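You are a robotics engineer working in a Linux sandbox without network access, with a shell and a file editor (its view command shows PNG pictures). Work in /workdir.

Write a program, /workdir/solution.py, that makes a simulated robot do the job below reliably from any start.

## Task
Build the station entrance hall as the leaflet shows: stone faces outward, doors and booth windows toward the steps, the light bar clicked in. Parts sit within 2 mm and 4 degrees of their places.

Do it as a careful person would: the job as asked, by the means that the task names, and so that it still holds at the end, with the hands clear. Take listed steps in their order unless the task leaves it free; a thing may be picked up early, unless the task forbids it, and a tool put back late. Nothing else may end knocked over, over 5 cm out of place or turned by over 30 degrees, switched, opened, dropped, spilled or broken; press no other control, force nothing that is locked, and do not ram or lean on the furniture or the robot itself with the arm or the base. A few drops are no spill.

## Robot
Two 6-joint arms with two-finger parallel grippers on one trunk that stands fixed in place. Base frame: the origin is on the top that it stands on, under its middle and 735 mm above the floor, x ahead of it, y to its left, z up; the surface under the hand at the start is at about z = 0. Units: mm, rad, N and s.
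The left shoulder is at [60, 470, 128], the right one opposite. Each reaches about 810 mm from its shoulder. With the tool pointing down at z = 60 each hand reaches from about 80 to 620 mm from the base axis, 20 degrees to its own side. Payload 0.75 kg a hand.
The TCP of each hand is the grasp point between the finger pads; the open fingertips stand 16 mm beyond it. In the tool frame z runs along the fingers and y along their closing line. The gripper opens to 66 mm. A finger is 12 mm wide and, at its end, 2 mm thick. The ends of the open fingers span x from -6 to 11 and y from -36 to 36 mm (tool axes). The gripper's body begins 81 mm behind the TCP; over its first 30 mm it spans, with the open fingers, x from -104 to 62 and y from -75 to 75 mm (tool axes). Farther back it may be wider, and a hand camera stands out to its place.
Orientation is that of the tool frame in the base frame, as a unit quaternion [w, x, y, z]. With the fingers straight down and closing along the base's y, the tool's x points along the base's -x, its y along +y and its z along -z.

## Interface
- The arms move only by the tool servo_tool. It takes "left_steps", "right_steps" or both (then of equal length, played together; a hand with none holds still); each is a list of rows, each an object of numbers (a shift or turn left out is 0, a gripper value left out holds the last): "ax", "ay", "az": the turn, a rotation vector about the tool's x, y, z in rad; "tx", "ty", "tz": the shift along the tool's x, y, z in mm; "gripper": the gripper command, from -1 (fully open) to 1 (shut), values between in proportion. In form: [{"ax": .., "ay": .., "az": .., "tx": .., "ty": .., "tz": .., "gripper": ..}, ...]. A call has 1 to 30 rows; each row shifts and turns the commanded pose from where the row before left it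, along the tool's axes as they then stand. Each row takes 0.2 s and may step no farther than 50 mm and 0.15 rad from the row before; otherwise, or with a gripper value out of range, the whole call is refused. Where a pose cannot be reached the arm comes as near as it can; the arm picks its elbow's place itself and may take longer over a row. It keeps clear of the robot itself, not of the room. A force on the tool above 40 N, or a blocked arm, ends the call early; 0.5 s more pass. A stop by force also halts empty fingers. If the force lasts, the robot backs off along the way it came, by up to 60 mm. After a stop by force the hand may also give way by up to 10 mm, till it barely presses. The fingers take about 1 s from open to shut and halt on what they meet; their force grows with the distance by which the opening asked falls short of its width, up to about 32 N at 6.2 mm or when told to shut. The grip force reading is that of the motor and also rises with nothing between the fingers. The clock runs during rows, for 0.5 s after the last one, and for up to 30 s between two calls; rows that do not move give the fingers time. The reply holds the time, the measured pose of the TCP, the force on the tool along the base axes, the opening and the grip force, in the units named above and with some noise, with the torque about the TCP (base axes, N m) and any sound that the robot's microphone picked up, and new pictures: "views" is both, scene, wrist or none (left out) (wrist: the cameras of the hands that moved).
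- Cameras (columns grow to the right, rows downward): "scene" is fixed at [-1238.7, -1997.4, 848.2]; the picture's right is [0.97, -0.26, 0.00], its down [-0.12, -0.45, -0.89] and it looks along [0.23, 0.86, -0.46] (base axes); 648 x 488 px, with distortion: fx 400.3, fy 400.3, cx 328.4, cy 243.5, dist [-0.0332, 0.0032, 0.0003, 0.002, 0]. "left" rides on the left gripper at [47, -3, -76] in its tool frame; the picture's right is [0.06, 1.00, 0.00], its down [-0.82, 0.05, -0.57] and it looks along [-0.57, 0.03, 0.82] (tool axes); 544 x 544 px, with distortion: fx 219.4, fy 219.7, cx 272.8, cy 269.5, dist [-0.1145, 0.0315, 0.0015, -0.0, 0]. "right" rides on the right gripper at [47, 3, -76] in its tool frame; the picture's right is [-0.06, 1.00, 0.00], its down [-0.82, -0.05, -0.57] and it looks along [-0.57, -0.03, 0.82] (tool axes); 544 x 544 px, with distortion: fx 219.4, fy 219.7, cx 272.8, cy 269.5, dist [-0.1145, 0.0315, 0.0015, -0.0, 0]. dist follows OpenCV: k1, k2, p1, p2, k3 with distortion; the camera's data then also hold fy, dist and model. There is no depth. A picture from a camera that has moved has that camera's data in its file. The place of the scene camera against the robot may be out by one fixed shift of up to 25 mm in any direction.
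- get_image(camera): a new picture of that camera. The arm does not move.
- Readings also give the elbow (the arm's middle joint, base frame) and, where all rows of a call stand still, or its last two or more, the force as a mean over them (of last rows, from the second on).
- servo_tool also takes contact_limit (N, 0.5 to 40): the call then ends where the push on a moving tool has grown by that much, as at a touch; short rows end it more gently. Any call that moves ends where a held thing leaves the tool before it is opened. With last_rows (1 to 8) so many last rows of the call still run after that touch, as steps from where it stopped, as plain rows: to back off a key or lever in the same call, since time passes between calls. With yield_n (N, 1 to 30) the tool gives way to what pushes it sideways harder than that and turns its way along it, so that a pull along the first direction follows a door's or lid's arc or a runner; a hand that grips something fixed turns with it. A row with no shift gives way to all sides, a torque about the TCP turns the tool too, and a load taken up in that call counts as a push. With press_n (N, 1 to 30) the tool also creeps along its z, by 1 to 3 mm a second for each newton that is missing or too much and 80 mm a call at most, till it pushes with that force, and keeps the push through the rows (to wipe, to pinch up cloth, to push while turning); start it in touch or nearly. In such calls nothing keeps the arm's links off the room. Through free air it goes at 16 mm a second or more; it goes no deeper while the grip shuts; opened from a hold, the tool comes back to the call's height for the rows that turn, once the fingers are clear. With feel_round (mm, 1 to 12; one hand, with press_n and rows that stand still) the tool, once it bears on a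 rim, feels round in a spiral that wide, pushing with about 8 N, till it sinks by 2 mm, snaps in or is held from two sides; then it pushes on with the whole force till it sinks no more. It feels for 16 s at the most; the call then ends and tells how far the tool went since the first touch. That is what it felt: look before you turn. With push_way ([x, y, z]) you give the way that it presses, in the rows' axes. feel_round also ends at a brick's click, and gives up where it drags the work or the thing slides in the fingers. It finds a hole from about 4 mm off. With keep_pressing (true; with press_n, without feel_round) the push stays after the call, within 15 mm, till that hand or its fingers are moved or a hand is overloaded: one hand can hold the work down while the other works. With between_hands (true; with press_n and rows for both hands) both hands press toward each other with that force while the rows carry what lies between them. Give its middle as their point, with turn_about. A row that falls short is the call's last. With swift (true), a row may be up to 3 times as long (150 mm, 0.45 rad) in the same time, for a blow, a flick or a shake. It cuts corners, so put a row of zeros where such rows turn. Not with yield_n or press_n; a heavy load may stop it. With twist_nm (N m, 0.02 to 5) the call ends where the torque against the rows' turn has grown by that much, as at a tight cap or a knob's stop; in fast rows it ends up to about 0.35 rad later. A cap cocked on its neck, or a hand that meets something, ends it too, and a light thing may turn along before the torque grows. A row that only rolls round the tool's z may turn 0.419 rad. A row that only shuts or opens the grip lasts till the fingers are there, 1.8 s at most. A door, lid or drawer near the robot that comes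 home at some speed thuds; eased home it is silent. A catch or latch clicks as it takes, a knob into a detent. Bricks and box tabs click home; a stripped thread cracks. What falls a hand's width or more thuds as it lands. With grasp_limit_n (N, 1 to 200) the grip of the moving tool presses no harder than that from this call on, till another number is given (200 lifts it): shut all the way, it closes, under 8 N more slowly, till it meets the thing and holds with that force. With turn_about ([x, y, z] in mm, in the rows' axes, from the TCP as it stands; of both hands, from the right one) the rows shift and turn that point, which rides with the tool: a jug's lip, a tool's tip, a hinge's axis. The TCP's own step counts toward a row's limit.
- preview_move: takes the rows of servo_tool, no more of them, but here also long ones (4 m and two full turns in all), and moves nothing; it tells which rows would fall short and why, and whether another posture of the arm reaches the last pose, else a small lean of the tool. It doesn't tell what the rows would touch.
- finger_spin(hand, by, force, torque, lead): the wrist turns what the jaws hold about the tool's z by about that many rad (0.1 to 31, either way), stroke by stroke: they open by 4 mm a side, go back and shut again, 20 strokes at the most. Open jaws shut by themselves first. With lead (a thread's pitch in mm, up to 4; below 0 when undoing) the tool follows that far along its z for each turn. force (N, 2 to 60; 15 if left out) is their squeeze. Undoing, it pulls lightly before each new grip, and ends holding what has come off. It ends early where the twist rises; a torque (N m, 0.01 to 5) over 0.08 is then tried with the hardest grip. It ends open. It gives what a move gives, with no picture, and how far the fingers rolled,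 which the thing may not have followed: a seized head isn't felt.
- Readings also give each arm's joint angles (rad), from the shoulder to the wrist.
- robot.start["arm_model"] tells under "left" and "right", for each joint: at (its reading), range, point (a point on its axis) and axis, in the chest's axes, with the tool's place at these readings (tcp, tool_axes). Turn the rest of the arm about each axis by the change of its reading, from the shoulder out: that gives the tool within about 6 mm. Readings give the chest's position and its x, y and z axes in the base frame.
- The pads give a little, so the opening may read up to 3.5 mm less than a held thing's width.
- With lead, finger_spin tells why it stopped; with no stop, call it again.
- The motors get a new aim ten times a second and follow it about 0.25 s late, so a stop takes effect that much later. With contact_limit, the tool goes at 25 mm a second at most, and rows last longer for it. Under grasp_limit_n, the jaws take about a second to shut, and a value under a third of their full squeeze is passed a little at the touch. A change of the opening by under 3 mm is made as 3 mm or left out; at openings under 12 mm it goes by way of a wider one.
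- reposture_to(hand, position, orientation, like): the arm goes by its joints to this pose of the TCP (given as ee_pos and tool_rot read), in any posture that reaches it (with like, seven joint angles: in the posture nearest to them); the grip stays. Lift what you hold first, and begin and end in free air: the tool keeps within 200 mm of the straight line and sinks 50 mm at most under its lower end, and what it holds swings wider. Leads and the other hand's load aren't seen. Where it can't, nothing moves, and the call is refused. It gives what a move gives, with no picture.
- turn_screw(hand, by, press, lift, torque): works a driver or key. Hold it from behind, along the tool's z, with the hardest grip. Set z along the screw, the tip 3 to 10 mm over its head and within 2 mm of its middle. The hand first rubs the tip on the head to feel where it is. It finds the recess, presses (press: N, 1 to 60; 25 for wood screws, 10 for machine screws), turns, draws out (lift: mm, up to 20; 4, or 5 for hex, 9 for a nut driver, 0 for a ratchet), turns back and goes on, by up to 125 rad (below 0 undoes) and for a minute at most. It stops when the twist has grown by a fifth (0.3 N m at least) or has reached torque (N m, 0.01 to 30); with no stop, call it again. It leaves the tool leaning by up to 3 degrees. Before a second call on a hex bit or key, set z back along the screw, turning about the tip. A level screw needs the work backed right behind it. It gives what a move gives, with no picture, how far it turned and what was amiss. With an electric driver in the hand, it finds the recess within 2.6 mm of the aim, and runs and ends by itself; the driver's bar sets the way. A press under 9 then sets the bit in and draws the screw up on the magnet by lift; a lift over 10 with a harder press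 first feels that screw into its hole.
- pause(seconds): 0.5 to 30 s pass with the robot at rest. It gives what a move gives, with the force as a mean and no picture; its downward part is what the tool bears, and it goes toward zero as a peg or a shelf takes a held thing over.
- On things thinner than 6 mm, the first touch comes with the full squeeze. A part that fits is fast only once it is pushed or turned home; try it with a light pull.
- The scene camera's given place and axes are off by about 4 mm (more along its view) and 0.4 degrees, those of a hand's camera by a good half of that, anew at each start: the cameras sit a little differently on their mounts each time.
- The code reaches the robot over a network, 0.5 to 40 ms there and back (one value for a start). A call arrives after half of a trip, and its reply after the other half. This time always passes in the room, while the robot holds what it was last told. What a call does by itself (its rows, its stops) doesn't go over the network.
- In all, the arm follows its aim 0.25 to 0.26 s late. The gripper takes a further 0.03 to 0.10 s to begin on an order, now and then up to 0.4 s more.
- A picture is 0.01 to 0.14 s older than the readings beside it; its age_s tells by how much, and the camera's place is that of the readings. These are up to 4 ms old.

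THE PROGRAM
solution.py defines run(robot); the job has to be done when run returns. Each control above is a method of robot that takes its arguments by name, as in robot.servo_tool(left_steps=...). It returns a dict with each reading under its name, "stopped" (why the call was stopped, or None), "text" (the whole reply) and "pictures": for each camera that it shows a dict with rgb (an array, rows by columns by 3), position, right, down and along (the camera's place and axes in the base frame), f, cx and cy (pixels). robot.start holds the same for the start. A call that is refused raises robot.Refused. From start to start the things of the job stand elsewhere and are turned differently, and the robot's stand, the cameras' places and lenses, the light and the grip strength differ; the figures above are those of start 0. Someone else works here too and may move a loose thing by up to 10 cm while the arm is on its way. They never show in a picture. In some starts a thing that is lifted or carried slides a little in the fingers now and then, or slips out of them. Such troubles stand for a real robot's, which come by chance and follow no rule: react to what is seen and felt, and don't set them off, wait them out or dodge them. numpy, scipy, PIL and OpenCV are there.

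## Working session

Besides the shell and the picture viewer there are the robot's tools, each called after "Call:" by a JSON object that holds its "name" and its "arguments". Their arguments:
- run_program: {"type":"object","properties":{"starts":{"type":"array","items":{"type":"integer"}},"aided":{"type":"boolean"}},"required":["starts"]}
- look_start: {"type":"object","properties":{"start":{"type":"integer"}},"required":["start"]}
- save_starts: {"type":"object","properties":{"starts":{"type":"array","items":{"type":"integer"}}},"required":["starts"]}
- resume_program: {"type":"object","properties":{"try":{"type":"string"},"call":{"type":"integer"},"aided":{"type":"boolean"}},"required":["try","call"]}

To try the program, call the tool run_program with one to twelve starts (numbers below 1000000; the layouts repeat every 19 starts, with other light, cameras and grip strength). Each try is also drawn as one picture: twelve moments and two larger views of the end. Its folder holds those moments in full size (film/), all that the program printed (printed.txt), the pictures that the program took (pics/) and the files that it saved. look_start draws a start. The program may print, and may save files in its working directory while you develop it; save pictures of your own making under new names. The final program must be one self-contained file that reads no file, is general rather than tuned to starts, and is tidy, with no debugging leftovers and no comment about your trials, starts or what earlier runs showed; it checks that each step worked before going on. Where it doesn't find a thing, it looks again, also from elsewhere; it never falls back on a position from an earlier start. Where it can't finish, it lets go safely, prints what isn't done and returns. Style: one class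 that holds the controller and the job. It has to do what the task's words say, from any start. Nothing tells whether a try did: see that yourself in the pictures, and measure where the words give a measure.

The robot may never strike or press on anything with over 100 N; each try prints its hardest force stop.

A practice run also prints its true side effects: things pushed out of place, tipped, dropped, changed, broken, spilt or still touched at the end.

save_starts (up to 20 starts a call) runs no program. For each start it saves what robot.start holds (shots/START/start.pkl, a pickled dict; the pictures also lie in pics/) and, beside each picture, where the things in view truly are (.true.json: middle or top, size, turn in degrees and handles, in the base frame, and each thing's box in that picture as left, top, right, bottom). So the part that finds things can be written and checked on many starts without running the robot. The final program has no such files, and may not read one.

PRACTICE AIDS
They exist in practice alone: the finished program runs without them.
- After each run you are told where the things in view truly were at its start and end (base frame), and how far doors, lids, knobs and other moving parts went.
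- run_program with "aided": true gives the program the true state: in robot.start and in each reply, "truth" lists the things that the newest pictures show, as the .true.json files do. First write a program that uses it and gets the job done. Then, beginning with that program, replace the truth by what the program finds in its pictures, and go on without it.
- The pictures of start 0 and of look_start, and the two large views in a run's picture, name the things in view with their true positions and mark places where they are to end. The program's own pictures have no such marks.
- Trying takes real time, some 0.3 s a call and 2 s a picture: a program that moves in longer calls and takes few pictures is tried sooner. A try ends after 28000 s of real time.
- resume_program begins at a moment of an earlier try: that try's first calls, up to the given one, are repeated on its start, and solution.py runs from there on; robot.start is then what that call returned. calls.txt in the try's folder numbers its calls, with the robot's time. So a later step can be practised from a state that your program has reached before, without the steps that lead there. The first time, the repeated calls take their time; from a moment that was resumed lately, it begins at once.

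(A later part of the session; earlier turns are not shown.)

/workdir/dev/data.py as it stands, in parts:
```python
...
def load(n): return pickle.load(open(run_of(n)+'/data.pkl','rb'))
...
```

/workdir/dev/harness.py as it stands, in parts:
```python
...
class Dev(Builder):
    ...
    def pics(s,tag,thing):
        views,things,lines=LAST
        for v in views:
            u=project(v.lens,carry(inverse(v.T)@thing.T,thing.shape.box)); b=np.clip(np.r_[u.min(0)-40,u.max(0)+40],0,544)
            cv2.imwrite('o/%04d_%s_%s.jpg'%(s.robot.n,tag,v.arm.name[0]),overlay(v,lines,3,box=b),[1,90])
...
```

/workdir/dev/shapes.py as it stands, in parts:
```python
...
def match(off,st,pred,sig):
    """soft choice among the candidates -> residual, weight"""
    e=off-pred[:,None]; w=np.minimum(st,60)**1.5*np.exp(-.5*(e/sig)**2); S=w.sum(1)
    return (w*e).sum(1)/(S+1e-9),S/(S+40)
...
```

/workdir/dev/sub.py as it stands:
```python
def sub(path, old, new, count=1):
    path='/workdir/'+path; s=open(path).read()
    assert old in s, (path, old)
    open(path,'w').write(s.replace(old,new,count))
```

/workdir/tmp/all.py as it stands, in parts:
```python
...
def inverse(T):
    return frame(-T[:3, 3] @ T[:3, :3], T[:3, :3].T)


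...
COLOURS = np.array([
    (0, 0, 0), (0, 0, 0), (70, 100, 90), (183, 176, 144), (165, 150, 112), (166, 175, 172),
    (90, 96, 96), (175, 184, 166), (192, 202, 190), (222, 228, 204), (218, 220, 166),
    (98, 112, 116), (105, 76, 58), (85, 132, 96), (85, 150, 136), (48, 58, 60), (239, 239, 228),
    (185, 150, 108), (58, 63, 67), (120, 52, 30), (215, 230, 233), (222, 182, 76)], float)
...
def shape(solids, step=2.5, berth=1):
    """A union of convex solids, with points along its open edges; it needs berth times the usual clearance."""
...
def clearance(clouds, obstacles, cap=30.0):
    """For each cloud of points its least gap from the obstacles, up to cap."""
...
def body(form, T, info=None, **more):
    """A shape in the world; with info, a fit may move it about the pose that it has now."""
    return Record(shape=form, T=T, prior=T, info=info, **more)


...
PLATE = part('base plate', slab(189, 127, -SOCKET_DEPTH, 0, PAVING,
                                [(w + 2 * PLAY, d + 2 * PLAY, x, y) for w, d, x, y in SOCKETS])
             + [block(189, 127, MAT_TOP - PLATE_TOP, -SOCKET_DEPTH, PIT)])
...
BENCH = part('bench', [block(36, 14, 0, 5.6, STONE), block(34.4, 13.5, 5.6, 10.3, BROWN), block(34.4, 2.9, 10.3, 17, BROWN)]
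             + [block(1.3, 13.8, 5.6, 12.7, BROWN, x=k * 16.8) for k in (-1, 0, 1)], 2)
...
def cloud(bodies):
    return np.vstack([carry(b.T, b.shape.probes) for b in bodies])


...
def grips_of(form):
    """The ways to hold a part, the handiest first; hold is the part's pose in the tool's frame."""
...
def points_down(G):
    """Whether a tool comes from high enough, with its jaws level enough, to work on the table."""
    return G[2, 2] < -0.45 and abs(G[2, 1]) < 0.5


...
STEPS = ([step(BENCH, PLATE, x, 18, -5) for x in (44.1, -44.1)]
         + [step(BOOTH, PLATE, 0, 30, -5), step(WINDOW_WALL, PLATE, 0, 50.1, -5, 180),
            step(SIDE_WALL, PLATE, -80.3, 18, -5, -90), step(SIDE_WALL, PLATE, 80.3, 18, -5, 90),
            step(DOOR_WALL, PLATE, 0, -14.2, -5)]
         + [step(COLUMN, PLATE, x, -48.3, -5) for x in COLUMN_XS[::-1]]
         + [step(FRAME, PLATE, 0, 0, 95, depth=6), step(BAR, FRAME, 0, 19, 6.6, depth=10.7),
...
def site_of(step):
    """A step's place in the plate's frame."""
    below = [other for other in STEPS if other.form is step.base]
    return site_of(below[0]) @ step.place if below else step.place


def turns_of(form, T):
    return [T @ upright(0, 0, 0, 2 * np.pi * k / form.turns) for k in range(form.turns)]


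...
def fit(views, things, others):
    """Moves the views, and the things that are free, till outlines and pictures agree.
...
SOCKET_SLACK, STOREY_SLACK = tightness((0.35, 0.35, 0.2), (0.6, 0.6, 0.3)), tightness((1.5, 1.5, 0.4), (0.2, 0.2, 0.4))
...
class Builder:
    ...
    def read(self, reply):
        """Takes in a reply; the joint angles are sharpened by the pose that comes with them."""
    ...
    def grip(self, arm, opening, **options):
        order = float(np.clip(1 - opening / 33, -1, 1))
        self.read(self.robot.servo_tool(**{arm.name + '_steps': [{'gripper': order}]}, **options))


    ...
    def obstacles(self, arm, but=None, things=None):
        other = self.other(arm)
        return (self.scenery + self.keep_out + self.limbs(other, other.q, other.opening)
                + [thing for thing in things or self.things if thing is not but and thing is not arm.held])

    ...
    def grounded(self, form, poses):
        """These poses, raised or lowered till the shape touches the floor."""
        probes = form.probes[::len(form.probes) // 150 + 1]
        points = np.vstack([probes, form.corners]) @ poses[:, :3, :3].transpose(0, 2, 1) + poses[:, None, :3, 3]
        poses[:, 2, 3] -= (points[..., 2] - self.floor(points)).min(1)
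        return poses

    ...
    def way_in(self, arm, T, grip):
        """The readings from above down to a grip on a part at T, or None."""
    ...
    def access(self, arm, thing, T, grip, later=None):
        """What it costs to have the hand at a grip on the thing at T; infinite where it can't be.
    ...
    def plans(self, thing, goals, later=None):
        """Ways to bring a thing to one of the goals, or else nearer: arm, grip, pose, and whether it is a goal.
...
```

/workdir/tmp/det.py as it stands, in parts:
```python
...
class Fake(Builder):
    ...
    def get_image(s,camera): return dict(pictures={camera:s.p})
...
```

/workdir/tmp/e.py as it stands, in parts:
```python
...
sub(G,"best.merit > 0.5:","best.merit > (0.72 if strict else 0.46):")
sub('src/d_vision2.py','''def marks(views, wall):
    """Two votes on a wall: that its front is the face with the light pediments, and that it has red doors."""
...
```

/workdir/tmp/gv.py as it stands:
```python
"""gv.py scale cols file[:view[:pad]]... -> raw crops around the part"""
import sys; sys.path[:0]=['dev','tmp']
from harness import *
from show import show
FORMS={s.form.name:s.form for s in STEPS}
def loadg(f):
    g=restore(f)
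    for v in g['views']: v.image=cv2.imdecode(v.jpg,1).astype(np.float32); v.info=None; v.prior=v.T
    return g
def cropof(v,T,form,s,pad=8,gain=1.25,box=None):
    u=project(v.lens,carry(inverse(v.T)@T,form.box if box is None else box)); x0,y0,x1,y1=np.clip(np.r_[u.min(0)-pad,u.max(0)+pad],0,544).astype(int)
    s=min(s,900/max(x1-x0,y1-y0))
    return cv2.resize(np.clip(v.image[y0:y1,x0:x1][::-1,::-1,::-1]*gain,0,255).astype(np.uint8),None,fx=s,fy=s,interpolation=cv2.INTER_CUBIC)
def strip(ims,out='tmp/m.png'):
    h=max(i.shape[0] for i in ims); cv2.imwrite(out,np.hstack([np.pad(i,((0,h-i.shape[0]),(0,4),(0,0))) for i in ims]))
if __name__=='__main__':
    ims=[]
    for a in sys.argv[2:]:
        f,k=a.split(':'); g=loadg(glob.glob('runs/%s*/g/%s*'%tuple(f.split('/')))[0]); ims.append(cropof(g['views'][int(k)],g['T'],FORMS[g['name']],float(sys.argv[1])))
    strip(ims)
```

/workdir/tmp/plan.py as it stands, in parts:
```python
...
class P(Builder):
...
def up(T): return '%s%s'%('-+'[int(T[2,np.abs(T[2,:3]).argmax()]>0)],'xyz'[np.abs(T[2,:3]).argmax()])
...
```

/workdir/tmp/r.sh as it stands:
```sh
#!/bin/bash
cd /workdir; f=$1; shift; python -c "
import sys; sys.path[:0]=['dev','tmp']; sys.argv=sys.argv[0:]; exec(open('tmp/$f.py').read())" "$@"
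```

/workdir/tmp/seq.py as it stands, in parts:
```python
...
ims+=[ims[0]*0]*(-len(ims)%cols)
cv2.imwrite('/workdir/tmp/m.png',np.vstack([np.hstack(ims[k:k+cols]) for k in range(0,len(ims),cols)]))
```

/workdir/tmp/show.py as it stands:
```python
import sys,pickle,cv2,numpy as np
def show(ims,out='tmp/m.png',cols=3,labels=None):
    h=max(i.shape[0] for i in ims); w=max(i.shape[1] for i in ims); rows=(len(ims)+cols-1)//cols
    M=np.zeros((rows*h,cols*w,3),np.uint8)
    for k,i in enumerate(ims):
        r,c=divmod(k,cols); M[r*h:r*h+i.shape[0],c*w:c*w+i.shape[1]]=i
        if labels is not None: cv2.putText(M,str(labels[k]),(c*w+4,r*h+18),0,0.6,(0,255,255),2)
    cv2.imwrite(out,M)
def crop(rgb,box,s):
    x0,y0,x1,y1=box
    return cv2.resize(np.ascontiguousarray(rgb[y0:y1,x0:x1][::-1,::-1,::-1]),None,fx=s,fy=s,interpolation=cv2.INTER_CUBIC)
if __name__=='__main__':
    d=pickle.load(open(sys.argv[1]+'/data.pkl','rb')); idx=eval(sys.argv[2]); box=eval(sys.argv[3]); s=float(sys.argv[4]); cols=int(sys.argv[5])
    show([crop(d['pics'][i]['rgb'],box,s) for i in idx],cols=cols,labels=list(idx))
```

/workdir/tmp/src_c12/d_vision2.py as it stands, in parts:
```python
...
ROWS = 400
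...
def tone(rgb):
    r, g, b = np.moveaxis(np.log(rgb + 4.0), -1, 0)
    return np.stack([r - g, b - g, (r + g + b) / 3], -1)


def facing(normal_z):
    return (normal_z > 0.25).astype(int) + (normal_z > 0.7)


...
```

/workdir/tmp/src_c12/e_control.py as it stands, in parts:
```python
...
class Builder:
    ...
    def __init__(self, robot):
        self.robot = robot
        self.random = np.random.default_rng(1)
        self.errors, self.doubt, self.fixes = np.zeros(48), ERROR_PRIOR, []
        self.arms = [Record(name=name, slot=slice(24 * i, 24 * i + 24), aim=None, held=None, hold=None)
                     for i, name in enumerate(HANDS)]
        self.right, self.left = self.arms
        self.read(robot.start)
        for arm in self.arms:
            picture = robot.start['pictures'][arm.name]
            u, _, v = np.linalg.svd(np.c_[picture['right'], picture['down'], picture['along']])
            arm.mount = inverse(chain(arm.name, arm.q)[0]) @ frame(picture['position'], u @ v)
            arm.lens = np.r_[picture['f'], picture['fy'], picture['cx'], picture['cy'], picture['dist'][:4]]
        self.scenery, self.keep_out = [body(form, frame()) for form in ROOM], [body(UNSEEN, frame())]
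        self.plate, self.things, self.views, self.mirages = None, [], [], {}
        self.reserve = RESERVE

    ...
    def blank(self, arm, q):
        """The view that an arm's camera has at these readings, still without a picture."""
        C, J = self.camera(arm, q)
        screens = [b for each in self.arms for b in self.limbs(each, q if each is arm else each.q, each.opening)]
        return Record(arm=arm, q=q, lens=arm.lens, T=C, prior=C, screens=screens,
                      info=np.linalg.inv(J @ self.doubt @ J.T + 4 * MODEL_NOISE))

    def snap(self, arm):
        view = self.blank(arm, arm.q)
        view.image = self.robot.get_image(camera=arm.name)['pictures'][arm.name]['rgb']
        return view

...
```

```bash
cd /workdir && cat > tmp/t2.py <<'EOF'
from plan import *
b=P(8); b.out=''
B=[t for t in b.things if t.shape is BENCH]
t=[t for t in B if t.T[2,2]<.5][0]; t.T=b.grounded(BENCH,t.T[None].copy())[0]
goals=turns_of(BENCH,b.plate.T@site_of(STEPS[0]))
def why(arm,thing,T,grip):
    path=b.way_in(arm,T,grip)
    if path is None: return 'noway'
    limbs = [b.limbs(arm, q, grip.opening) for q in path]
    fingers, rest = (np.array([cloud(bodies[k]) for bodies in limbs]) for k in (slice(1, 3), slice(0, 4, 3)))
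    O=b.obstacles(arm,thing)
    f=min((round(float(clearance(fingers,[o]).min()),1),IDS.get(id(o.shape))) for o in O); r=min((round(float(clearance(rest,[o]).min()),1),IDS.get(id(o.shape))) for o in O)
    return f,r
for k in range(3):
    G=[g for g in grips_of(BENCH) if points_down(inverse(g.hold)) and points_down(t.T@inverse(g.hold))]
    print('at',t.T[:3,3].round(),'top toward',t.T[:3,2].round(1))
    for g in G: print('   ',round(g.cost,1),round(np.degrees(np.arccos(-(t.T@inverse(g.hold))[2,2]))),why(b.right,t,t.T,g),round(b.access(b.right,t,t.T,g),1))
    arm,g,T,final=next(b.plans(t,goals)); print('=>',arm.name,round(g.cost,1),T[:3,3].round(),up(T),final); t.T=T
    if up(T)=='+z':break
EOF
time bash tmp/r.sh t2
```

```text
at [ 170. -168.    8.] top toward [-0.9 -0.4 -0.1]
    1.5 55 ((-2.7, 'BOOTH'), (-9.1, 'ROOM.0')) inf
    1.5 55 ((-1.9, 'BOOTH'), (2.0, 'ROOM.0')) inf
    2.3 45 ((-2.2, 'BOOTH'), (0.5, 'ROOM.0')) inf
    2.3 45 ((-1.4, 'BOOTH'), (19.7, 'BOOTH')) inf
    3.0 55 ((-2.4, 'BOOTH'), (-9.7, 'ROOM.0')) inf
    3.0 55 ((-1.9, 'BOOTH'), (3.4, 'ROOM.0')) inf
    3.0 35 ((-2.3, 'BOOTH'), (23.1, 'BOOTH')) inf
    3.0 35 ((-1.7, 'BOOTH'), (25.8, 'BOOTH')) inf
    3.8 45 ((-1.1, 'BOOTH'), (2.2, 'ROOM.0')) inf
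    3.8 45 ((-2.3, 'BOOTH'), (21.5, 'BOOTH')) inf
    4.5 55 ((-1.2, 'BOOTH'), (-10.0, 'ROOM.0')) inf
    4.5 55 ((-0.4, 'BOOTH'), (4.9, 'ROOM.0')) inf
    4.5 35 ((-0.8, 'BOOTH'), (25.2, 'BOOTH')) inf
    4.5 35 ((-1.2, 'BOOTH'), (27.9, 'BOOTH')) inf
    5.3 45 ((-0.7, 'BOOTH'), (4.0, 'ROOM.0')) inf
    5.3 45 ((-0.6, 'BOOTH'), (22.9, 'BOOTH')) inf
    6.0 35 ((-0.9, 'BOOTH'), (27.1, 'BOOTH')) inf
    6.0 35 ((-0.7, 'BOOTH'), (29.9, 'BOOTH')) inf
=> right 3.0 [ 138. -253.    8.] +y False
at [ 138. -253.    8.] top toward [-1.   0.1 -0.1]
    1.5 55 ((-0.2, 'ROOM.0'), (-9.1, 'ROOM.0')) inf
    1.5 55 ((-0.2, 'ROOM.0'), (2.0, 'ROOM.0')) inf
    2.3 45 ((-0.1, 'ROOM.0'), (0.5, 'ROOM.0')) inf
    2.3 45 ((-0.1, 'ROOM.0'), (19.8, 'ROOM.0')) inf
    3.0 55 ((1.2, 'ROOM.0'), (-9.7, 'ROOM.0')) inf
    3.0 55 ((1.2, 'ROOM.0'), (3.4, 'ROOM.0')) inf
    3.0 35 ((0.3, 'ROOM.0'), (23.8, 'ROOM.2')) inf
    3.0 35 ((0.3, 'ROOM.0'), (24.1, 'ROOM.2')) inf
    3.8 45 ((1.7, 'ROOM.0'), (2.2, 'ROOM.0')) inf
    3.8 45 ((1.7, 'ROOM.0'), (21.6, 'ROOM.0')) 1.2
    4.5 55 ((2.7, 'ROOM.0'), (-10.0, 'ROOM.0')) inf
    4.5 55 ((2.7, 'ROOM.0'), (4.9, 'ROOM.0')) inf
    4.5 35 ((2.4, 'ROOM.0'), (24.3, 'ROOM.2')) 1.1
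    4.5 35 ((2.4, 'ROOM.0'), (24.2, 'ROOM.2')) 1.1
    5.3 45 ((3.5, 'ROOM.0'), (4.0, 'ROOM.0')) inf
    5.3 45 ((3.5, 'ROOM.0'), (23.4, 'ROOM.0')) 1.1
    6.0 35 ((4.4, 'ROOM.0'), (24.4, 'ROOM.2')) 1.1
    6.0 35 ((4.4, 'ROOM.0'), (24.2, 'ROOM.2')) 1.1
=> right 3.0 [ 160. -231.    8.] +y False
at [ 160. -231.    8.] top toward [-1.   0.1 -0.1]
    1.5 55 ((-0.2, 'ROOM.0'), (-9.1, 'ROOM.0')) inf
    1.5 55 ((-0.2, 'ROOM.0'), (2.0, 'ROOM.0')) inf
    2.3 45 ((-0.1, 'ROOM.0'), (0.5, 'ROOM.0')) inf
    2.3 45 ((-0.1, 'ROOM.0'), (13.0, 'BOOTH')) inf
    3.0 55 ((1.2, 'ROOM.0'), (-9.7, 'ROOM.0')) inf
    3.0 55 ((1.2, 'ROOM.0'), (3.4, 'ROOM.0')) inf
    3.0 35 ((0.3, 'ROOM.0'), (23.0, 'BOOTH')) inf
    3.0 35 ((0.3, 'ROOM.0'), (25.8, 'BOOTH')) inf
    3.8 45 ((1.7, 'ROOM.0'), (2.2, 'ROOM.0')) inf
    3.8 45 ((1.7, 'ROOM.0'), (14.8, 'BOOTH')) 1.7
    4.5 55 ((2.7, 'ROOM.0'), (-10.0, 'ROOM.0')) inf
    4.5 55 ((2.7, 'ROOM.0'), (4.9, 'ROOM.0')) inf
    4.5 35 ((2.4, 'ROOM.0'), (25.0, 'BOOTH')) 1.2
    4.5 35 ((2.4, 'ROOM.0'), (27.9, 'BOOTH')) 1.1
    5.3 45 ((3.5, 'ROOM.0'), (4.0, 'ROOM.0')) inf
    5.3 45 ((3.5, 'ROOM.0'), (16.6, 'BOOTH')) 1.6
    6.0 35 ((4.4, 'ROOM.0'), (27.1, 'BOOTH')) 1.1
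    6.0 35 ((4.4, 'ROOM.0'), (29.9, 'BOOTH')) 1.0
=> right 3.0 [ 160. -231.    8.] +y False
real	0m18.652s
user	0m18.319s
sys	0m0.328s
```

```bash
cd /workdir && for s in 66 71; do ls runs/035_start$s/pics | grep png | sed 's/.png//;s/_right/r/;s/_left/l/' | sort -n | tr '\n' ' ' | cut -c1-1600; echo; done; grep -h "low " runs/034_*/log.txt | sed 's/.* low //' | awk -F/ '{printf "%s %s %s\n",$1,$2,$3}' | sort -n | awk '$2>25' | head -40 | tr '\n' ';'; cat tmp/end.py; python tmp/end.py 034
```

```text
000_scene 000l 000r 006r 009r 013r 017r 020r 024r 027r 031r 034r 038r 041r 045r 048r 052r 059l 062l 066l 073r 076r 081r 084r 093r 094l 104r 114r 117r 121r 123r 133r 134l 138r 139l 144r 145l 149r 150l 157r 161r 165r 167r 176r 177l 181r 182l 188r 189l 193r 194l 201r 204r 211r 213r 223r 232r 235r 240r 242r 253r 254l 257r 258l 265r 266l 275r 276l 287r 288l 292r 293l 300r 303r 307r 309r 318r 319l 322r 323l 329r 330l 335r 336l 340r 341l 349r 351r 364r 365l 368r 369l 375r 376l 383r 384l 388r 389l 398r 400r 414r 415l 418r 419l 427r 428l 432r 433l 441r 443r 455r 456l 460r 461l 469r 470l 474r 475l 484r 486r 494r 495l 498r 499l 505r 506l 510r 511l 519r 521r 530r 531l 534r 535l 543r 544l 550r 551l 557r 558l 562r 563l 572r 574r 585r 586l 589r 590l 595r 596l 600r 601l 611r 613r 623r 624l 627r 628l 637r 638l 642r 643l 651r 653r 662r 663l 667r 668l 675r 676l 680r 681l 689r 691r 705r 706l 709r 710l 715r 716l 720r 721l 729r 731r 744r 745l 748r 749l 755r 756l 760r 761l 767r 770r 774r 777r 785r 786l 789r 790l 795r 796l 798r 799l 801r 802l 804r 805l 807r 808l 812r 813l 820r 823r 827r 829r 839r 840l 843r 844l 856r 857l 859r 860l 862r 863l 867r 868l 874r 877r 881r 883r 892r 893l 896r 897l 903r 904l 906r 907l 911r 912l 918r 921r 925r 927r 939r 940l 944r 945l 953r 954l 960r 961l 963r 964l 968r 969l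 975r 978r 983r 985r 998r 999l 1002r 1003l 1009r 1010l 1014r 1015l 1023l 1028r 

000_scene 000l 000r 006r 011r 015r 019r 022r 026r 029r 033r 036r 040r 043r 047r 050r 054r 061l 065l 069l 075r 079r 084r 086r 099r 111r 114r 119r 121r 129r 139r 143r 147r 150r 162r 163l 166r 167l 175r 176l 182r 183l 187r 188l 195r 198r 201r 203r 215r 216l 220r 221l 227r 228l 232r 233l 240r 243r 248r 250r 265r 266l 269r 270l 278r 279l 284r 285l 293r 295r 310r 311l 314r 315l 321r 322l 330r 331l 335r 336l 345r 347r 357r 358l 361r 362l 368r 369l 376r 377l 383r 384l 388r 389l 397r 399r 408r 409l 412r 413l 420r 421l 424r 425l 431r 432l 438r 439l 446r 447l 455r 456l 463r 464l 471r 472l 479r 480l 485r 486l 490r 491l 499r 501r 512r 513l 517r 518l 525r 526l 530r 531l 540r 543r 552r 553l 556r 557l 563r 564l 569r 570l 578r 580r 592r 593l 596r 597l 603r 604l 611r 612l 616r 617l 626r 628r 638r 639l 642r 643l 649r 650l 654r 655l 664r 666r 677r 678l 681r 682l 687r 688l 693r 694l 702r 704r 715r 716l 719r 720l 727r 728l 732r 733l 742r 744r 759r 760l 763r 764l 770r 771l 775r 776l 782r 785r 789r 791r 803r 804l 807r 808l 817r 818l 821r 822l 827r 828l 830r 831l 833r 834l 836r 837l 839r 840l 845r 846l 853r 856r 860r 862r 871r 872l 875r 876l 889r 890l 893r 894l 902r 910r 913r 916r 918r 927r 928l 931r 932l 942r 943l 947r 948l 954r 957r 961r 963r 973r 974l 977r 978l 984r 985l 989r 990l 998l 1001l 1007l 1010l 1019l 1030r 1033r 1037r 1039r 1051r 1052l 1055r 1056l 1062r 1063l 1065r 1066l 1068r 1069l 1073r 1074l 1080r 1083r 1087r 1089r 1097r 1098l 1101r 1102l 1108r 1109l 1113r 1114l 1122l 1127r 

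0.01 27 bench;0.02 28 bench;0.04 26 bench;0.04 30 bench;0.04 30 bench;0.06 30 bench;0.07 30 bench;0.08 26 bench;0.09 30 bench;0.09 31 bench;0.10 27 bench;0.10 31 bench;0.10 31 bench;0.12 30 bench;0.15 31 bench;0.15 37 bench;0.15 39 bench;0.17 37 bench;0.18 27 bench;0.21 30 bench;0.23 30 bench;0.23 35 bench;0.24 32 bench;0.24 33 bench;0.25 31 bench;0.25 32 bench;0.25 40 bench;0.27 31 bench;0.27 34 bench;0.28 27 bench;0.28 28 bench;0.28 33 bench;0.28 33 bench;0.28 34 bench;0.29 30 bench;0.29 48 bench;0.30 26 bench;0.30 32 bench;0.30 35 bench;0.30 38 bench;import pickle,glob,sys,numpy as np
for f in sorted(glob.glob('runs/%s*/calls.pkl'%sys.argv[1])):
    L=pickle.load(open(f,'rb')); last={}
    for n,k,kw,r in L:
        for t in r.get('truth') or []: last[t['name']]=t
    print(f.split('/')[1],' '.join('%s%s/%d'%(k.split()[-1][:5],[int(x) for x in t['centre']],t['tilt']) for k,t in last.items() if any(w in k for w in ('podium','plate','frame','roof','turret','dome'))))
034_start20 frame[283, -474, 20]/0 roof[474, -539, 31]/0 turre[312, -70, 31]/0 dome[470, -408, 24]/0
034_start23 frame[352, -200, 127]/0 roof[352, -200, 155]/0 turre[352, -200, 193]/0 dome[352, -200, 223]/0
034_start24 frame[352, -200, 127]/0 roof[351, -200, 155]/0 turre[351, -200, 193]/0 dome[351, -200, 223]/0 podiu[343, -200, 15]/0
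034_start26 frame[352, -201, 127]/0 roof[352, -201, 155]/0 turre[351, -201, 193]/0
034_start30 frame[352, -201, 127]/0 roof[352, -201, 155]/0 turre[352, -201, 193]/0 dome[352, -201, 223]/0 podiu[343, -201, 15]/0
034_start32 frame[352, -300, 127]/0 roof[352, -299, 155]/0 dome[352, -300, 223]/0 turre[352, -300, 193]/0 podiu[343, -299, 15]/0
034_start34 frame[352, -301, 127]/0 roof[351, -300, 155]/0 dome[351, -301, 223]/0 turre[351, -301, 193]/0 podiu[343, -300, 15]/0
034_start35 frame[352, -201, 127]/0 roof[352, -201, 155]/0 turre[352, -201, 193]/0 dome[352, -201, 223]/0 podiu[342, -200, 15]/0
034_start41 frame[274, -512, 20]/0 roof[431, -429, 31]/0 turre[150, -149, 13]/87 dome[152, -381, 10]/105
034_start56 frame[352, -199, 127]/0 roof[352, -199, 155]/0 turre[352, -199, 193]/0 dome[352, -199, 223]/0 podiu[342, -200, 15]/0
```

```bash
cd /workdir && cat > tmp/ids.py <<'EOF'
"""ids.py RUN cols scale ids... (whole upper part of the pictures)"""
import sys,glob,cv2,numpy as np
run,cols,s=sys.argv[1],int(sys.argv[2]),float(sys.argv[3]); ims=[]
for i in sys.argv[4:]:
    f=glob.glob('/workdir/runs/%s/pics/%03d_*.png'%(run,int(i)))[0]; im=cv2.imread(f)[40:340,122:422][::-1,::-1]; im=cv2.resize(im,None,fx=s,fy=s,interpolation=cv2.INTER_CUBIC)
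    cv2.putText(im,f.split('/')[-1][:-4],(2,14),0,.5,(0,255,255),1); ims.append(im)
ims+=[ims[0]*0]*(-len(ims)%cols)
cv2.imwrite('/workdir/tmp/m.png',np.vstack([np.hstack(ims[k:k+cols]) for k in range(0,len(ims),cols)]))
EOF
python tmp/ids.py 035_start66 4 1.06 73 76 81 84 93 94 104 114 201 204 213 223 232 235 242 254
```

```text
(no output)
```

View /workdir/tmp/m.png

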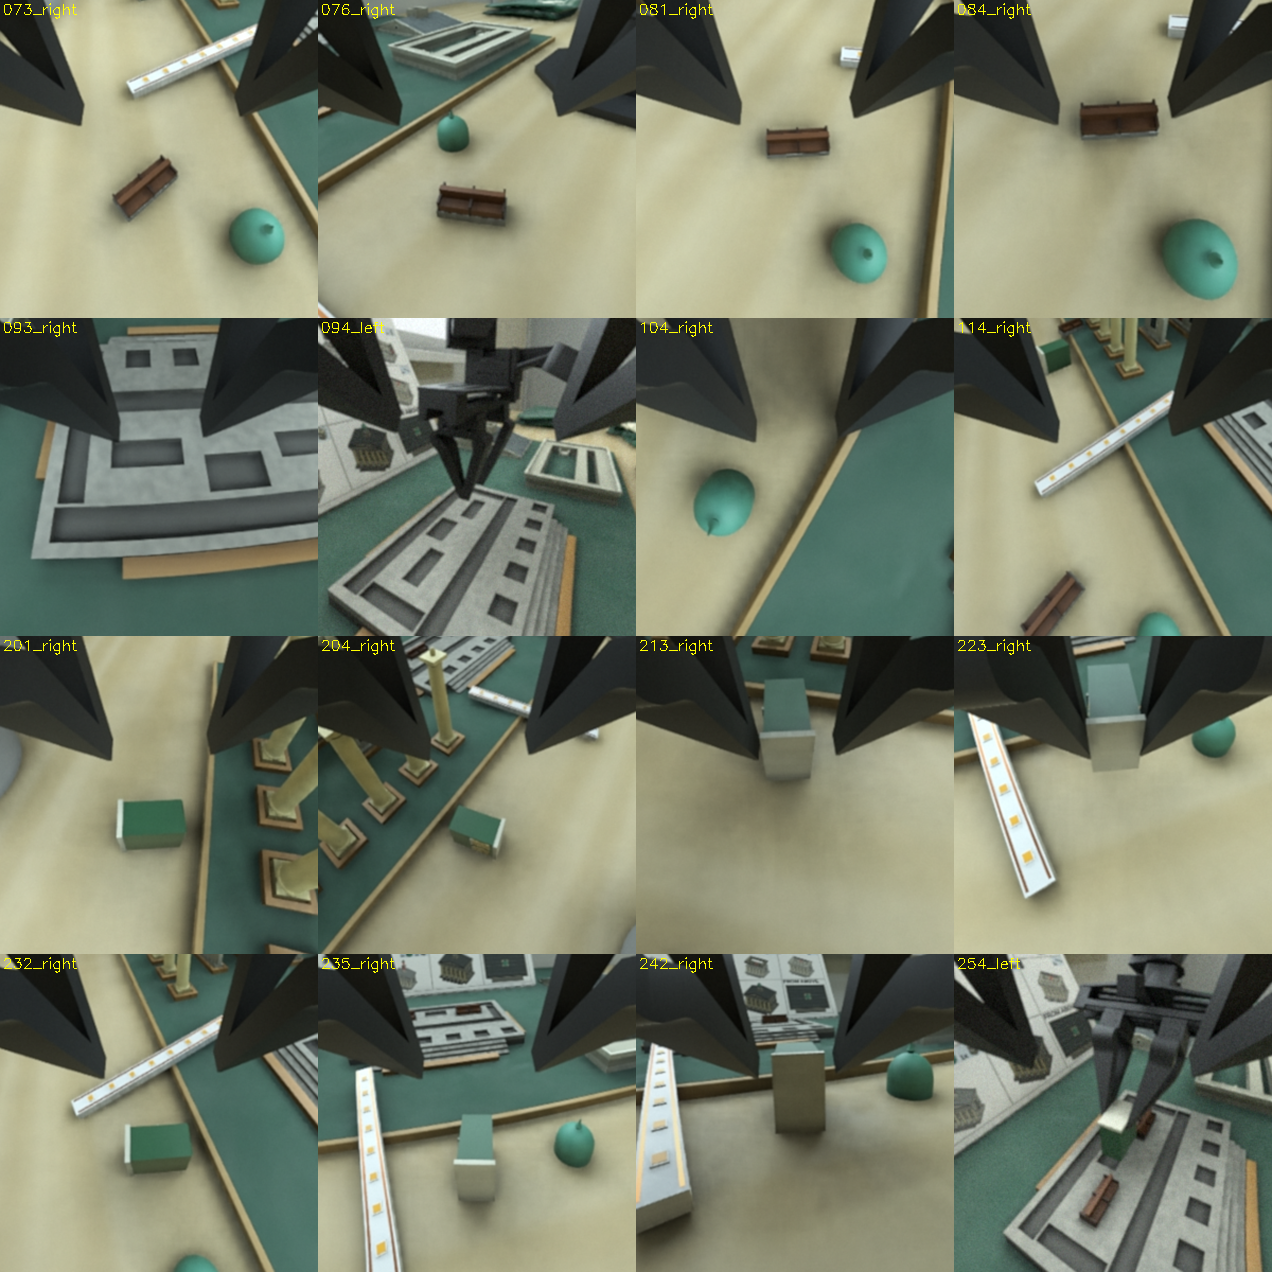

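```bash
cd /workdir && awk '{printf "%s %s %s; ",$1,$2,substr($4,1,5)}' runs/035_start66/calls.txt | cut -c1100-2200; echo; python - <<'EOF'
import json,numpy as np
for i in (81,84,93,104):
    j=json.load(open('/workdir/runs/035_start66/pics/%03d_right.json'%i)); print(i,j['position'],j['along'])
EOF
grep -h "STOP/NOTE" runs/03[0-4]_*/log.txt | grep -v "None" | cut -c1-220 | head -30; cat runs/035_start66/printed.txt
```

```text
34.8 servo; 75 135.1 previ; 76 140.4 servo; 77 140.4 get_i; 78 140.5 get_i; 79 141.7 previ; 80 146.7 servo; 81 146.8 previ; 82 153.3 servo; 83 156.1 servo; 84 156.6 previ; 85 163.1 servo; 86 163.1 get_i; 87 164.4 servo; 88 166.3 servo; 89 167.1 servo; 90 168.0 servo; 91 169.3 servo; 92 169.5 previ; 93 173.2 servo; 94 173.3 get_i; 95 173.5 previ; 96 178.0 servo; 97 178.1 get_i; 98 180.1 previ; 99 182.4 servo; 100 182.5 get_i; 101 183.8 servo; 102 183.9 get_i; 103 185.1 servo; 104 186.0 servo; 105 187.3 servo; 106 187.6 previ; 107 194.1 servo; 108 197.1 servo; 109 197.3 previ; 110 202.2 servo; 111 202.3 get_i; 112 202.3 get_i; 113 204.1 servo; 114 205.1 servo; 115 205.1 get_i; 116 205.1 get_i; 117 207.1 servo; 118 207.8 servo; 119 209.0 servo; 120 209.9 servo; 121 209.9 get_i; 122 210.0 get_i; 123 211.7 servo; 124 212.7 servo; 125 214.0 servo; 126 214.1 get_i; 127 214.1 get_i; 128 215.1 previ; 129 220.0 servo; 130 222.0 previ; 131 228.7 servo; 132 230.0 servo; 133 230.0 get_i; 134 230.5 previ; 135 235.4 servo; 136 235.4 get_i; 137 238.2 servo; 138 239.9 previ; 139 242.8 servo; 140 242.9

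81 [122.4, -281.4, 138.2] [-0.2303, 0.5363, -0.8121]
84 [122.5, -281.9, 109.1] [-0.2317, 0.5296, -0.816]
93 [412.9, -245.1, 135.7] [-0.5908, 0.0824, -0.8025]
104 [154.2, -219.8, 100.3] [0.0473, -0.0353, -0.9983]
   #415 STOP/NOTE stopped in row 27 (right hand): the held thing left the tool; the commanded pose is now the measured one | stopped in row 27 (right hand): the held thing left the tool; the commanded pose is now the mea
   #557 STOP/NOTE stopped in row 9 (right hand): the held thing left the tool; the commanded pose is now the measured one | heard: thud / stopped in row 9 (right hand): the held thing left the tool; the commanded pose is
Setback: the bench does not sit well in the fingers.
Setback: the booth has not stayed in its place.
```

```bash
cd /workdir && python tmp/ids.py 035_start71 4 1.06 853 856 860 862 871 872 875 876 889 890 893 894 902 910 916 918
```

```text
(no output)
```

View /workdir/tmp/m.png

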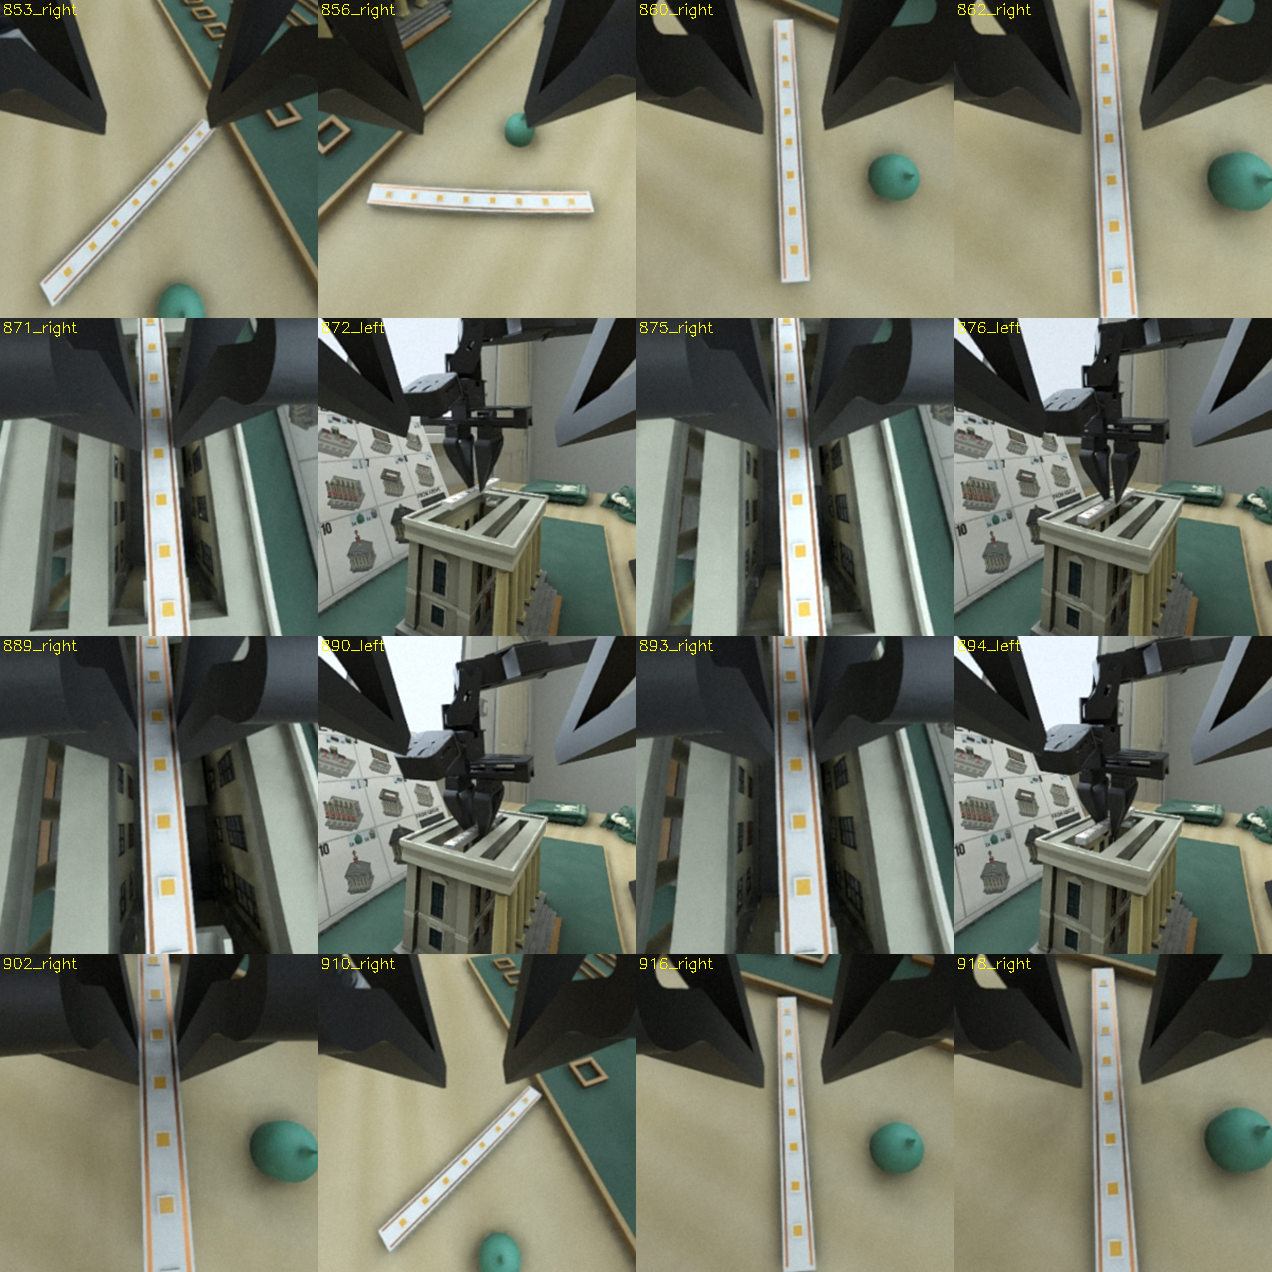

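```bash
cd /workdir && python - <<'EOF'
import re,glob,numpy as np
rows={}
for f in sorted(glob.glob('runs/03[14]_*/log.txt')):
    T=open(f).read()
    for p in re.split(r'(?m)^(?=#\d+ \S+ \S+ === step)',T):
        m=re.match(r'#(\d+) \S+ \S+ === step (\d+) (.*)',p)
        if not m: continue
        B=np.array([list(map(float,x)) for x in re.findall(r'bring to (\S+) -> \[(\S+) (\S+) (\S+) \| (\S+) (\S+) (\S+)\]',p)]).reshape(-1,7)
        G=np.array([list(map(float,x)) for x in re.findall(r'goal \[(\S+) (\S+) (\S+) \| (\S+) (\S+) (\S+)\]',p)]).reshape(-1,6)
        rows.setdefault(int(m[2]),[]).append((f.split('/')[1],B,G))
for k in sorted(rows):
    if k>17: continue
    R=[r for r in rows[k] if len(r[1])]
    low=np.vstack([B[B[:,3]<11] for _,B,_ in R]) if k<13 else np.vstack([B for _,B,_ in R])
    n=[len(G)-3 for _,_,G in R]
    print(k,len(R),'x',np.percentile(low[:,1],[1,10,50,90,99,100]).round(1),'y',np.percentile(low[:,2],[0,10,50,90,100]).round(1),'gauges',np.bincount(np.clip(n,0,9)))
EOF
```

```text
0 20 x [-3.4 -1.5 -0.4  0.4  1.5  1.6] y [-2.6 -1.  -0.1  0.8  2.5] gauges [ 0 17  2  1]
1 18 x [-2.5 -1.6 -0.4  0.8  2.   2.9] y [-2.7 -1.3  0.   0.7  2.2] gauges [ 0 14  3  1]
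2 18 x [-2.8 -1.4 -0.3  0.7  1.4  1.5] y [-2.7 -1.   0.   1.1  2.8] gauges [ 0 11  4  0  1  1  0  0  0  1]
3 18 x [-3.4 -1.3 -0.2  6.   9.   9.4] y [-3.3 -1.   0.1  1.2  2.7] gauges [ 0 16  1  1]
4 18 x [-8.7 -1.7 -0.1  1.   2.3  2.5] y [-2.9 -1.3  0.   1.3  3.5] gauges [0 9 7 0 2]
5 18 x [-13.   -8.9  -0.5   0.7   1.7   3.7] y [-2.6 -1.5 -0.1  1.   2.5] gauges [ 0 12  4  1  1]
6 18 x [-11.7  -2.8  -0.2   1.6   2.1   3.9] y [-4.7 -1.5  0.1  1.6  4.2] gauges [ 0 12  2  0  3  0  0  0  1]
7 17 x [-3.6 -1.9 -0.3  1.   1.9  2.8] y [-2.6 -1.1 -0.2  1.1  2.6] gauges [ 0 12  5]
8 17 x [-2.4 -1.3 -0.2  0.5  1.4  1.9] y [-2.4 -0.9 -0.   1.1  2.1] gauges [ 0 15  2]
9 17 x [-2.5 -1.4 -0.2  0.9  1.9  2. ] y [-4.5 -1.1  0.1  1.   2.2] gauges [ 0 14  3]
10 17 x [-2.3 -1.3 -0.2  0.6  1.5  2.3] y [-3.  -1.3 -0.   1.1  2.1] gauges [ 0 13  2  1  1]
11 17 x [-3.  -1.6 -0.4  0.9  2.6  2.8] y [-5.1 -2.1 -0.1  1.3  3.5] gauges [ 0 13  1  1  1  0  1]
12 17 x [-2.7 -1.2 -0.1  0.8  1.7  2.1] y [-2.6 -1.6 -0.1  0.9  2.3] gauges [ 0 16  0  0  0  0  0  0  0  1]
13 17 x [-2.4 -1.5  0.   1.2  2.2  3.1] y [-3.8 -1.9 -0.2  1.1  2.2] gauges [0 1 6 5 0 4 0 0 0 1]
14 16 x [-2.9 -1.2  0.1  1.1  1.7  2. ] y [-4.5 -1.4 -0.1  1.1  2.8] gauges [0 6 4 4 0 2]
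15 16 x [-2.4 -1.2  0.   0.8  2.   2.6] y [-3.2 -1.4 -0.3  0.9  3.2] gauges [0 3 5 2 1 5]
16 16 x [-3.6 -1.7 -0.4  0.7  2.   2.1] y [-5.  -1.6 -0.2  0.7  2.5] gauges [0 4 7 2 3]
17 15 x [-2.1 -1.2 -0.4  0.8  1.7  1.8] y [-3.2 -1.2  0.1  1.6  3.5] gauges [ 0 15]
```

```bash
cd /workdir
cat > tmp/t2.py <<'EOF'
from gv import *
import random
F=glob.glob('runs/034_*/g/*gauge*.pkl'); random.seed(1); random.shuffle(F); R=[]
for f in F:
    if len(R)>900: break
    g=loadg(f)
    if len(g['views'])<2 or g['name'] in('bench','booth','windowwall'): continue
    plate=[o for o in g['others'] if o.shape is PLATE][0]
    placed=[o for o in g['others'] if o.shape.high[2]>90 and hasattr(o.shape,'name') and (np.abs((inverse(plate.T)@o.T)[:3,3])<(95,63,9)).all()]
    for v in g['views']: v.image=v.image[...,::1]
    for o in placed: o.info=SOCKET_SLACK
    if not placed: continue
    fit(g['views'],placed,g['others']+[body(FORMS[g['name']],g['T'])])
    R+=[(o.shape.name,o.count,o.share,g['name'],f) for o in placed]
for n in('window wall','side wall','door wall','column'):
  for lo,hi in((10,25),(25,50),(50,100),(100,9999)):
    s=[r[2] for r in R if r[0]==n and lo<=r[1]<hi]
    if s: print(n,lo,len(s),np.percentile(s,[0,2,10,50]))
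EOF
time bash tmp/r.sh t2
```

```text
window wall 10 14 [0.43 0.47 0.61 0.7 ]
window wall 25 2 [0.47 0.47 0.5  0.64]
window wall 50 10 [0.73 0.73 0.73 0.79]
window wall 100 81 [0.45 0.61 0.65 0.81]
side wall 10 30 [0.44 0.46 0.5  0.82]
side wall 25 50 [0.51 0.57 0.68 0.8 ]
side wall 50 33 [0.47 0.59 0.72 0.77]
side wall 100 24 [0.65 0.67 0.71 0.76]
door wall 10 15 [0.63 0.64 0.66 0.72]
door wall 25 14 [0.39 0.4  0.42 0.56]
door wall 50 7 [0.56 0.56 0.57 0.68]
door wall 100 48 [0.66 0.69 0.72 0.78]
column 10 117 [0.46 0.46 0.52 0.69]
column 25 96 [0.55 0.62 0.68 0.77]
column 50 1 [0.66 0.66 0.66 0.66]
real	1m2.344s
user	0m59.932s
sys	0m1.911s
```

```bash
cd /workdir && python - <<'EOF'
import sys; sys.path.insert(0,'dev')
from sub import sub
# A. balance
sub('src/d_vision2.py','''def facing(normal_z):''','''def greenest(rgb):
    """The colour of the greenest tenth of a picture."""
    pixels = cv2.resize(rgb[:ROWS], None, fx=1 / 8, fy=1 / 8, interpolation=cv2.INTER_AREA).reshape(-1, 3)
    return np.median(pixels[np.argsort(tone(pixels)[:, 0])[len(pixels) // 30:len(pixels) // 7]], 0)


def facing(normal_z):''')
sub('src/e_control.py','''aim=None, held=None, hold=None)''','''aim=None, held=None, hold=None, greens=[])''')
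sub('src/e_control.py','''        view = self.blank(arm, arm.q)
        view.image = self.robot.get_image(camera=arm.name)['pictures'][arm.name]['rgb']
        return view''','''        """A view with its picture. Each camera's gains are set by the mat, which fills much of its first ones."""
        view = self.blank(arm, arm.q)
        rgb = self.robot.get_image(camera=arm.name)['pictures'][arm.name]['rgb']
        arm.greens = (arm.greens + [greenest(rgb)])[:5]
        gains = COLOURS[MAT] / np.maximum(np.median(arm.greens, 0), 1)
        view.image = np.minimum(rgb * gains + 0.5, 255).astype(np.uint8)
        return view''')
EOF
cat > tmp/t2.py <<'EOF'
from gv import *
for run in sorted(glob.glob('runs/03[45]_start*')):
    o=''
    for s in('right','left'):
        F=[f for f in sorted(glob.glob(run+'/pics/*%s.png'%s),key=lambda f:int(os.path.basename(f).split('_')[0]))][1:]
        G=np.array([greenest(cv2.imread(f)[...,::-1].copy()) for f in F[:5]]); m=np.median(G,0)
        o+=' %s %s rg %.2f bg %.2f g %s'%(s[0],m,*tone(m)[:2],G[:,1].astype(int))
    print(run[5:],o)
print(tone(COLOURS[MAT]))
EOF
bash tmp/r.sh t2
```

```text
034_start20  r [ 77. 107.  95.] rg -0.32 bg -0.11 g [107 109 113 102 103] l [ 73. 100.  89.] rg -0.30 bg -0.11 g [ 99 102  97 100 102]
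034_start23  r [ 70. 100.  89.] rg -0.34 bg -0.11 g [ 96 100 111 103  97] l [ 89. 116. 100.] rg -0.25 bg -0.14 g [116 110 117 120 114]
034_start24  r [ 77. 110. 102.] rg -0.34 bg -0.07 g [108 114 114 110 109] l [66. 94. 88.] rg -0.34 bg -0.06 g [94 99 96 92 91]
034_start26  r [ 83. 116. 103.] rg -0.32 bg -0.11 g [123 116 108 123 108] l [75. 98. 87.] rg -0.26 bg -0.11 g [ 98 106  98 103  95]
034_start30  r [ 78. 111. 103.] rg -0.34 bg -0.07 g [113 110 115  90 111] l [ 83. 121. 116.] rg -0.36 bg -0.04 g [114 127 138 121 117]
034_start32  r [ 80. 109.  95.] rg -0.30 bg -0.13 g [104 115  98 109 110] l [ 75. 103.  93.] rg -0.30 bg -0.10 g [ 85 109 108 103  94]
034_start34  r [ 78. 113. 106.] rg -0.36 bg -0.06 g [111 121 121 113 106] l [72. 95. 84.] rg -0.26 bg -0.12 g [ 91 102  95  91  95]
034_start35  r [ 91. 128. 114.] rg -0.33 bg -0.11 g [123 128 151 132 117] l [72.5 96.  86. ] rg -0.27 bg -0.11 g [96 97 96 98 96]
034_start41  r [ 77. 105.  94.] rg -0.30 bg -0.11 g [105 106  94 111  93] l [ 73. 116. 116.] rg -0.44 bg 0.00 g [109 116 116 117 100]
034_start56  r [ 73. 103.  95.] rg -0.33 bg -0.08 g [103  99 103 111 103] l [ 70. 101.  96.] rg -0.35 bg -0.05 g [101  98 102  96 105]
035_start57  r [69.  97.5 85. ] rg -0.33 bg -0.13 g [ 97  97 107  97  99] l [ 78.  106.5  94.5] rg -0.30 bg -0.11 g [104 107 106  98 109]
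035_start58  r [ 81. 115. 101.] rg -0.34 bg -0.13 g [111 108 126 116 115] l [70. 99. 90.] rg -0.33 bg -0.09 g [102  99  93  90 104]
035_start59  r [23. 35. 32.] rg -0.37 bg -0.08 g [35 38 35 34 37] l [75. 95. 89.] rg -0.23 bg -0.06 g [102 106  95  77  90]
035_start60  r [ 70. 100.  91.] rg -0.34 bg -0.09 g [ 97 111 104 100  98] l [70. 96. 87.] rg -0.30 bg -0.09 g [102  96  89 104  93]
035_start63  r [ 77. 112. 101.] rg -0.36 bg -0.10 g [114 112 112 104  98] l [ 73.5 101.   90. ] rg -0.30 bg -0.11 g [101 111 101  95  97]
035_start65  r [ 75.5 107.   97. ] rg -0.33 bg -0.09 g [104 106 109 107 119] l [68. 98. 91.] rg -0.35 bg -0.07 g [100  97 101  98  94]
035_start66  r [ 77. 114. 103.] rg -0.38 bg -0.10 g [102 112 114 115 114] l [ 73. 102.  89.] rg -0.32 bg -0.13 g [107 103  92 102 101]
035_start67  r [ 72. 106.  99.] rg -0.37 bg -0.07 g [106 115 114 103 102] l [ 75. 107. 101.] rg -0.34 bg -0.06 g [109 111 106 106 107]
035_start69  r [66. 93. 82.] rg -0.33 bg -0.12 g [87 93 95 89 95] l [72.5 99.5 89. ] rg -0.30 bg -0.11 g [115  99 104  84  85]
035_start71  r [ 70. 102.  93.] rg -0.36 bg -0.09 g [100 102  97 102 103] l [76. 96. 92.] rg -0.22 bg -0.04 g [ 96 104 107  94  95]
[-0.34 -0.1   4.5 ]
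```

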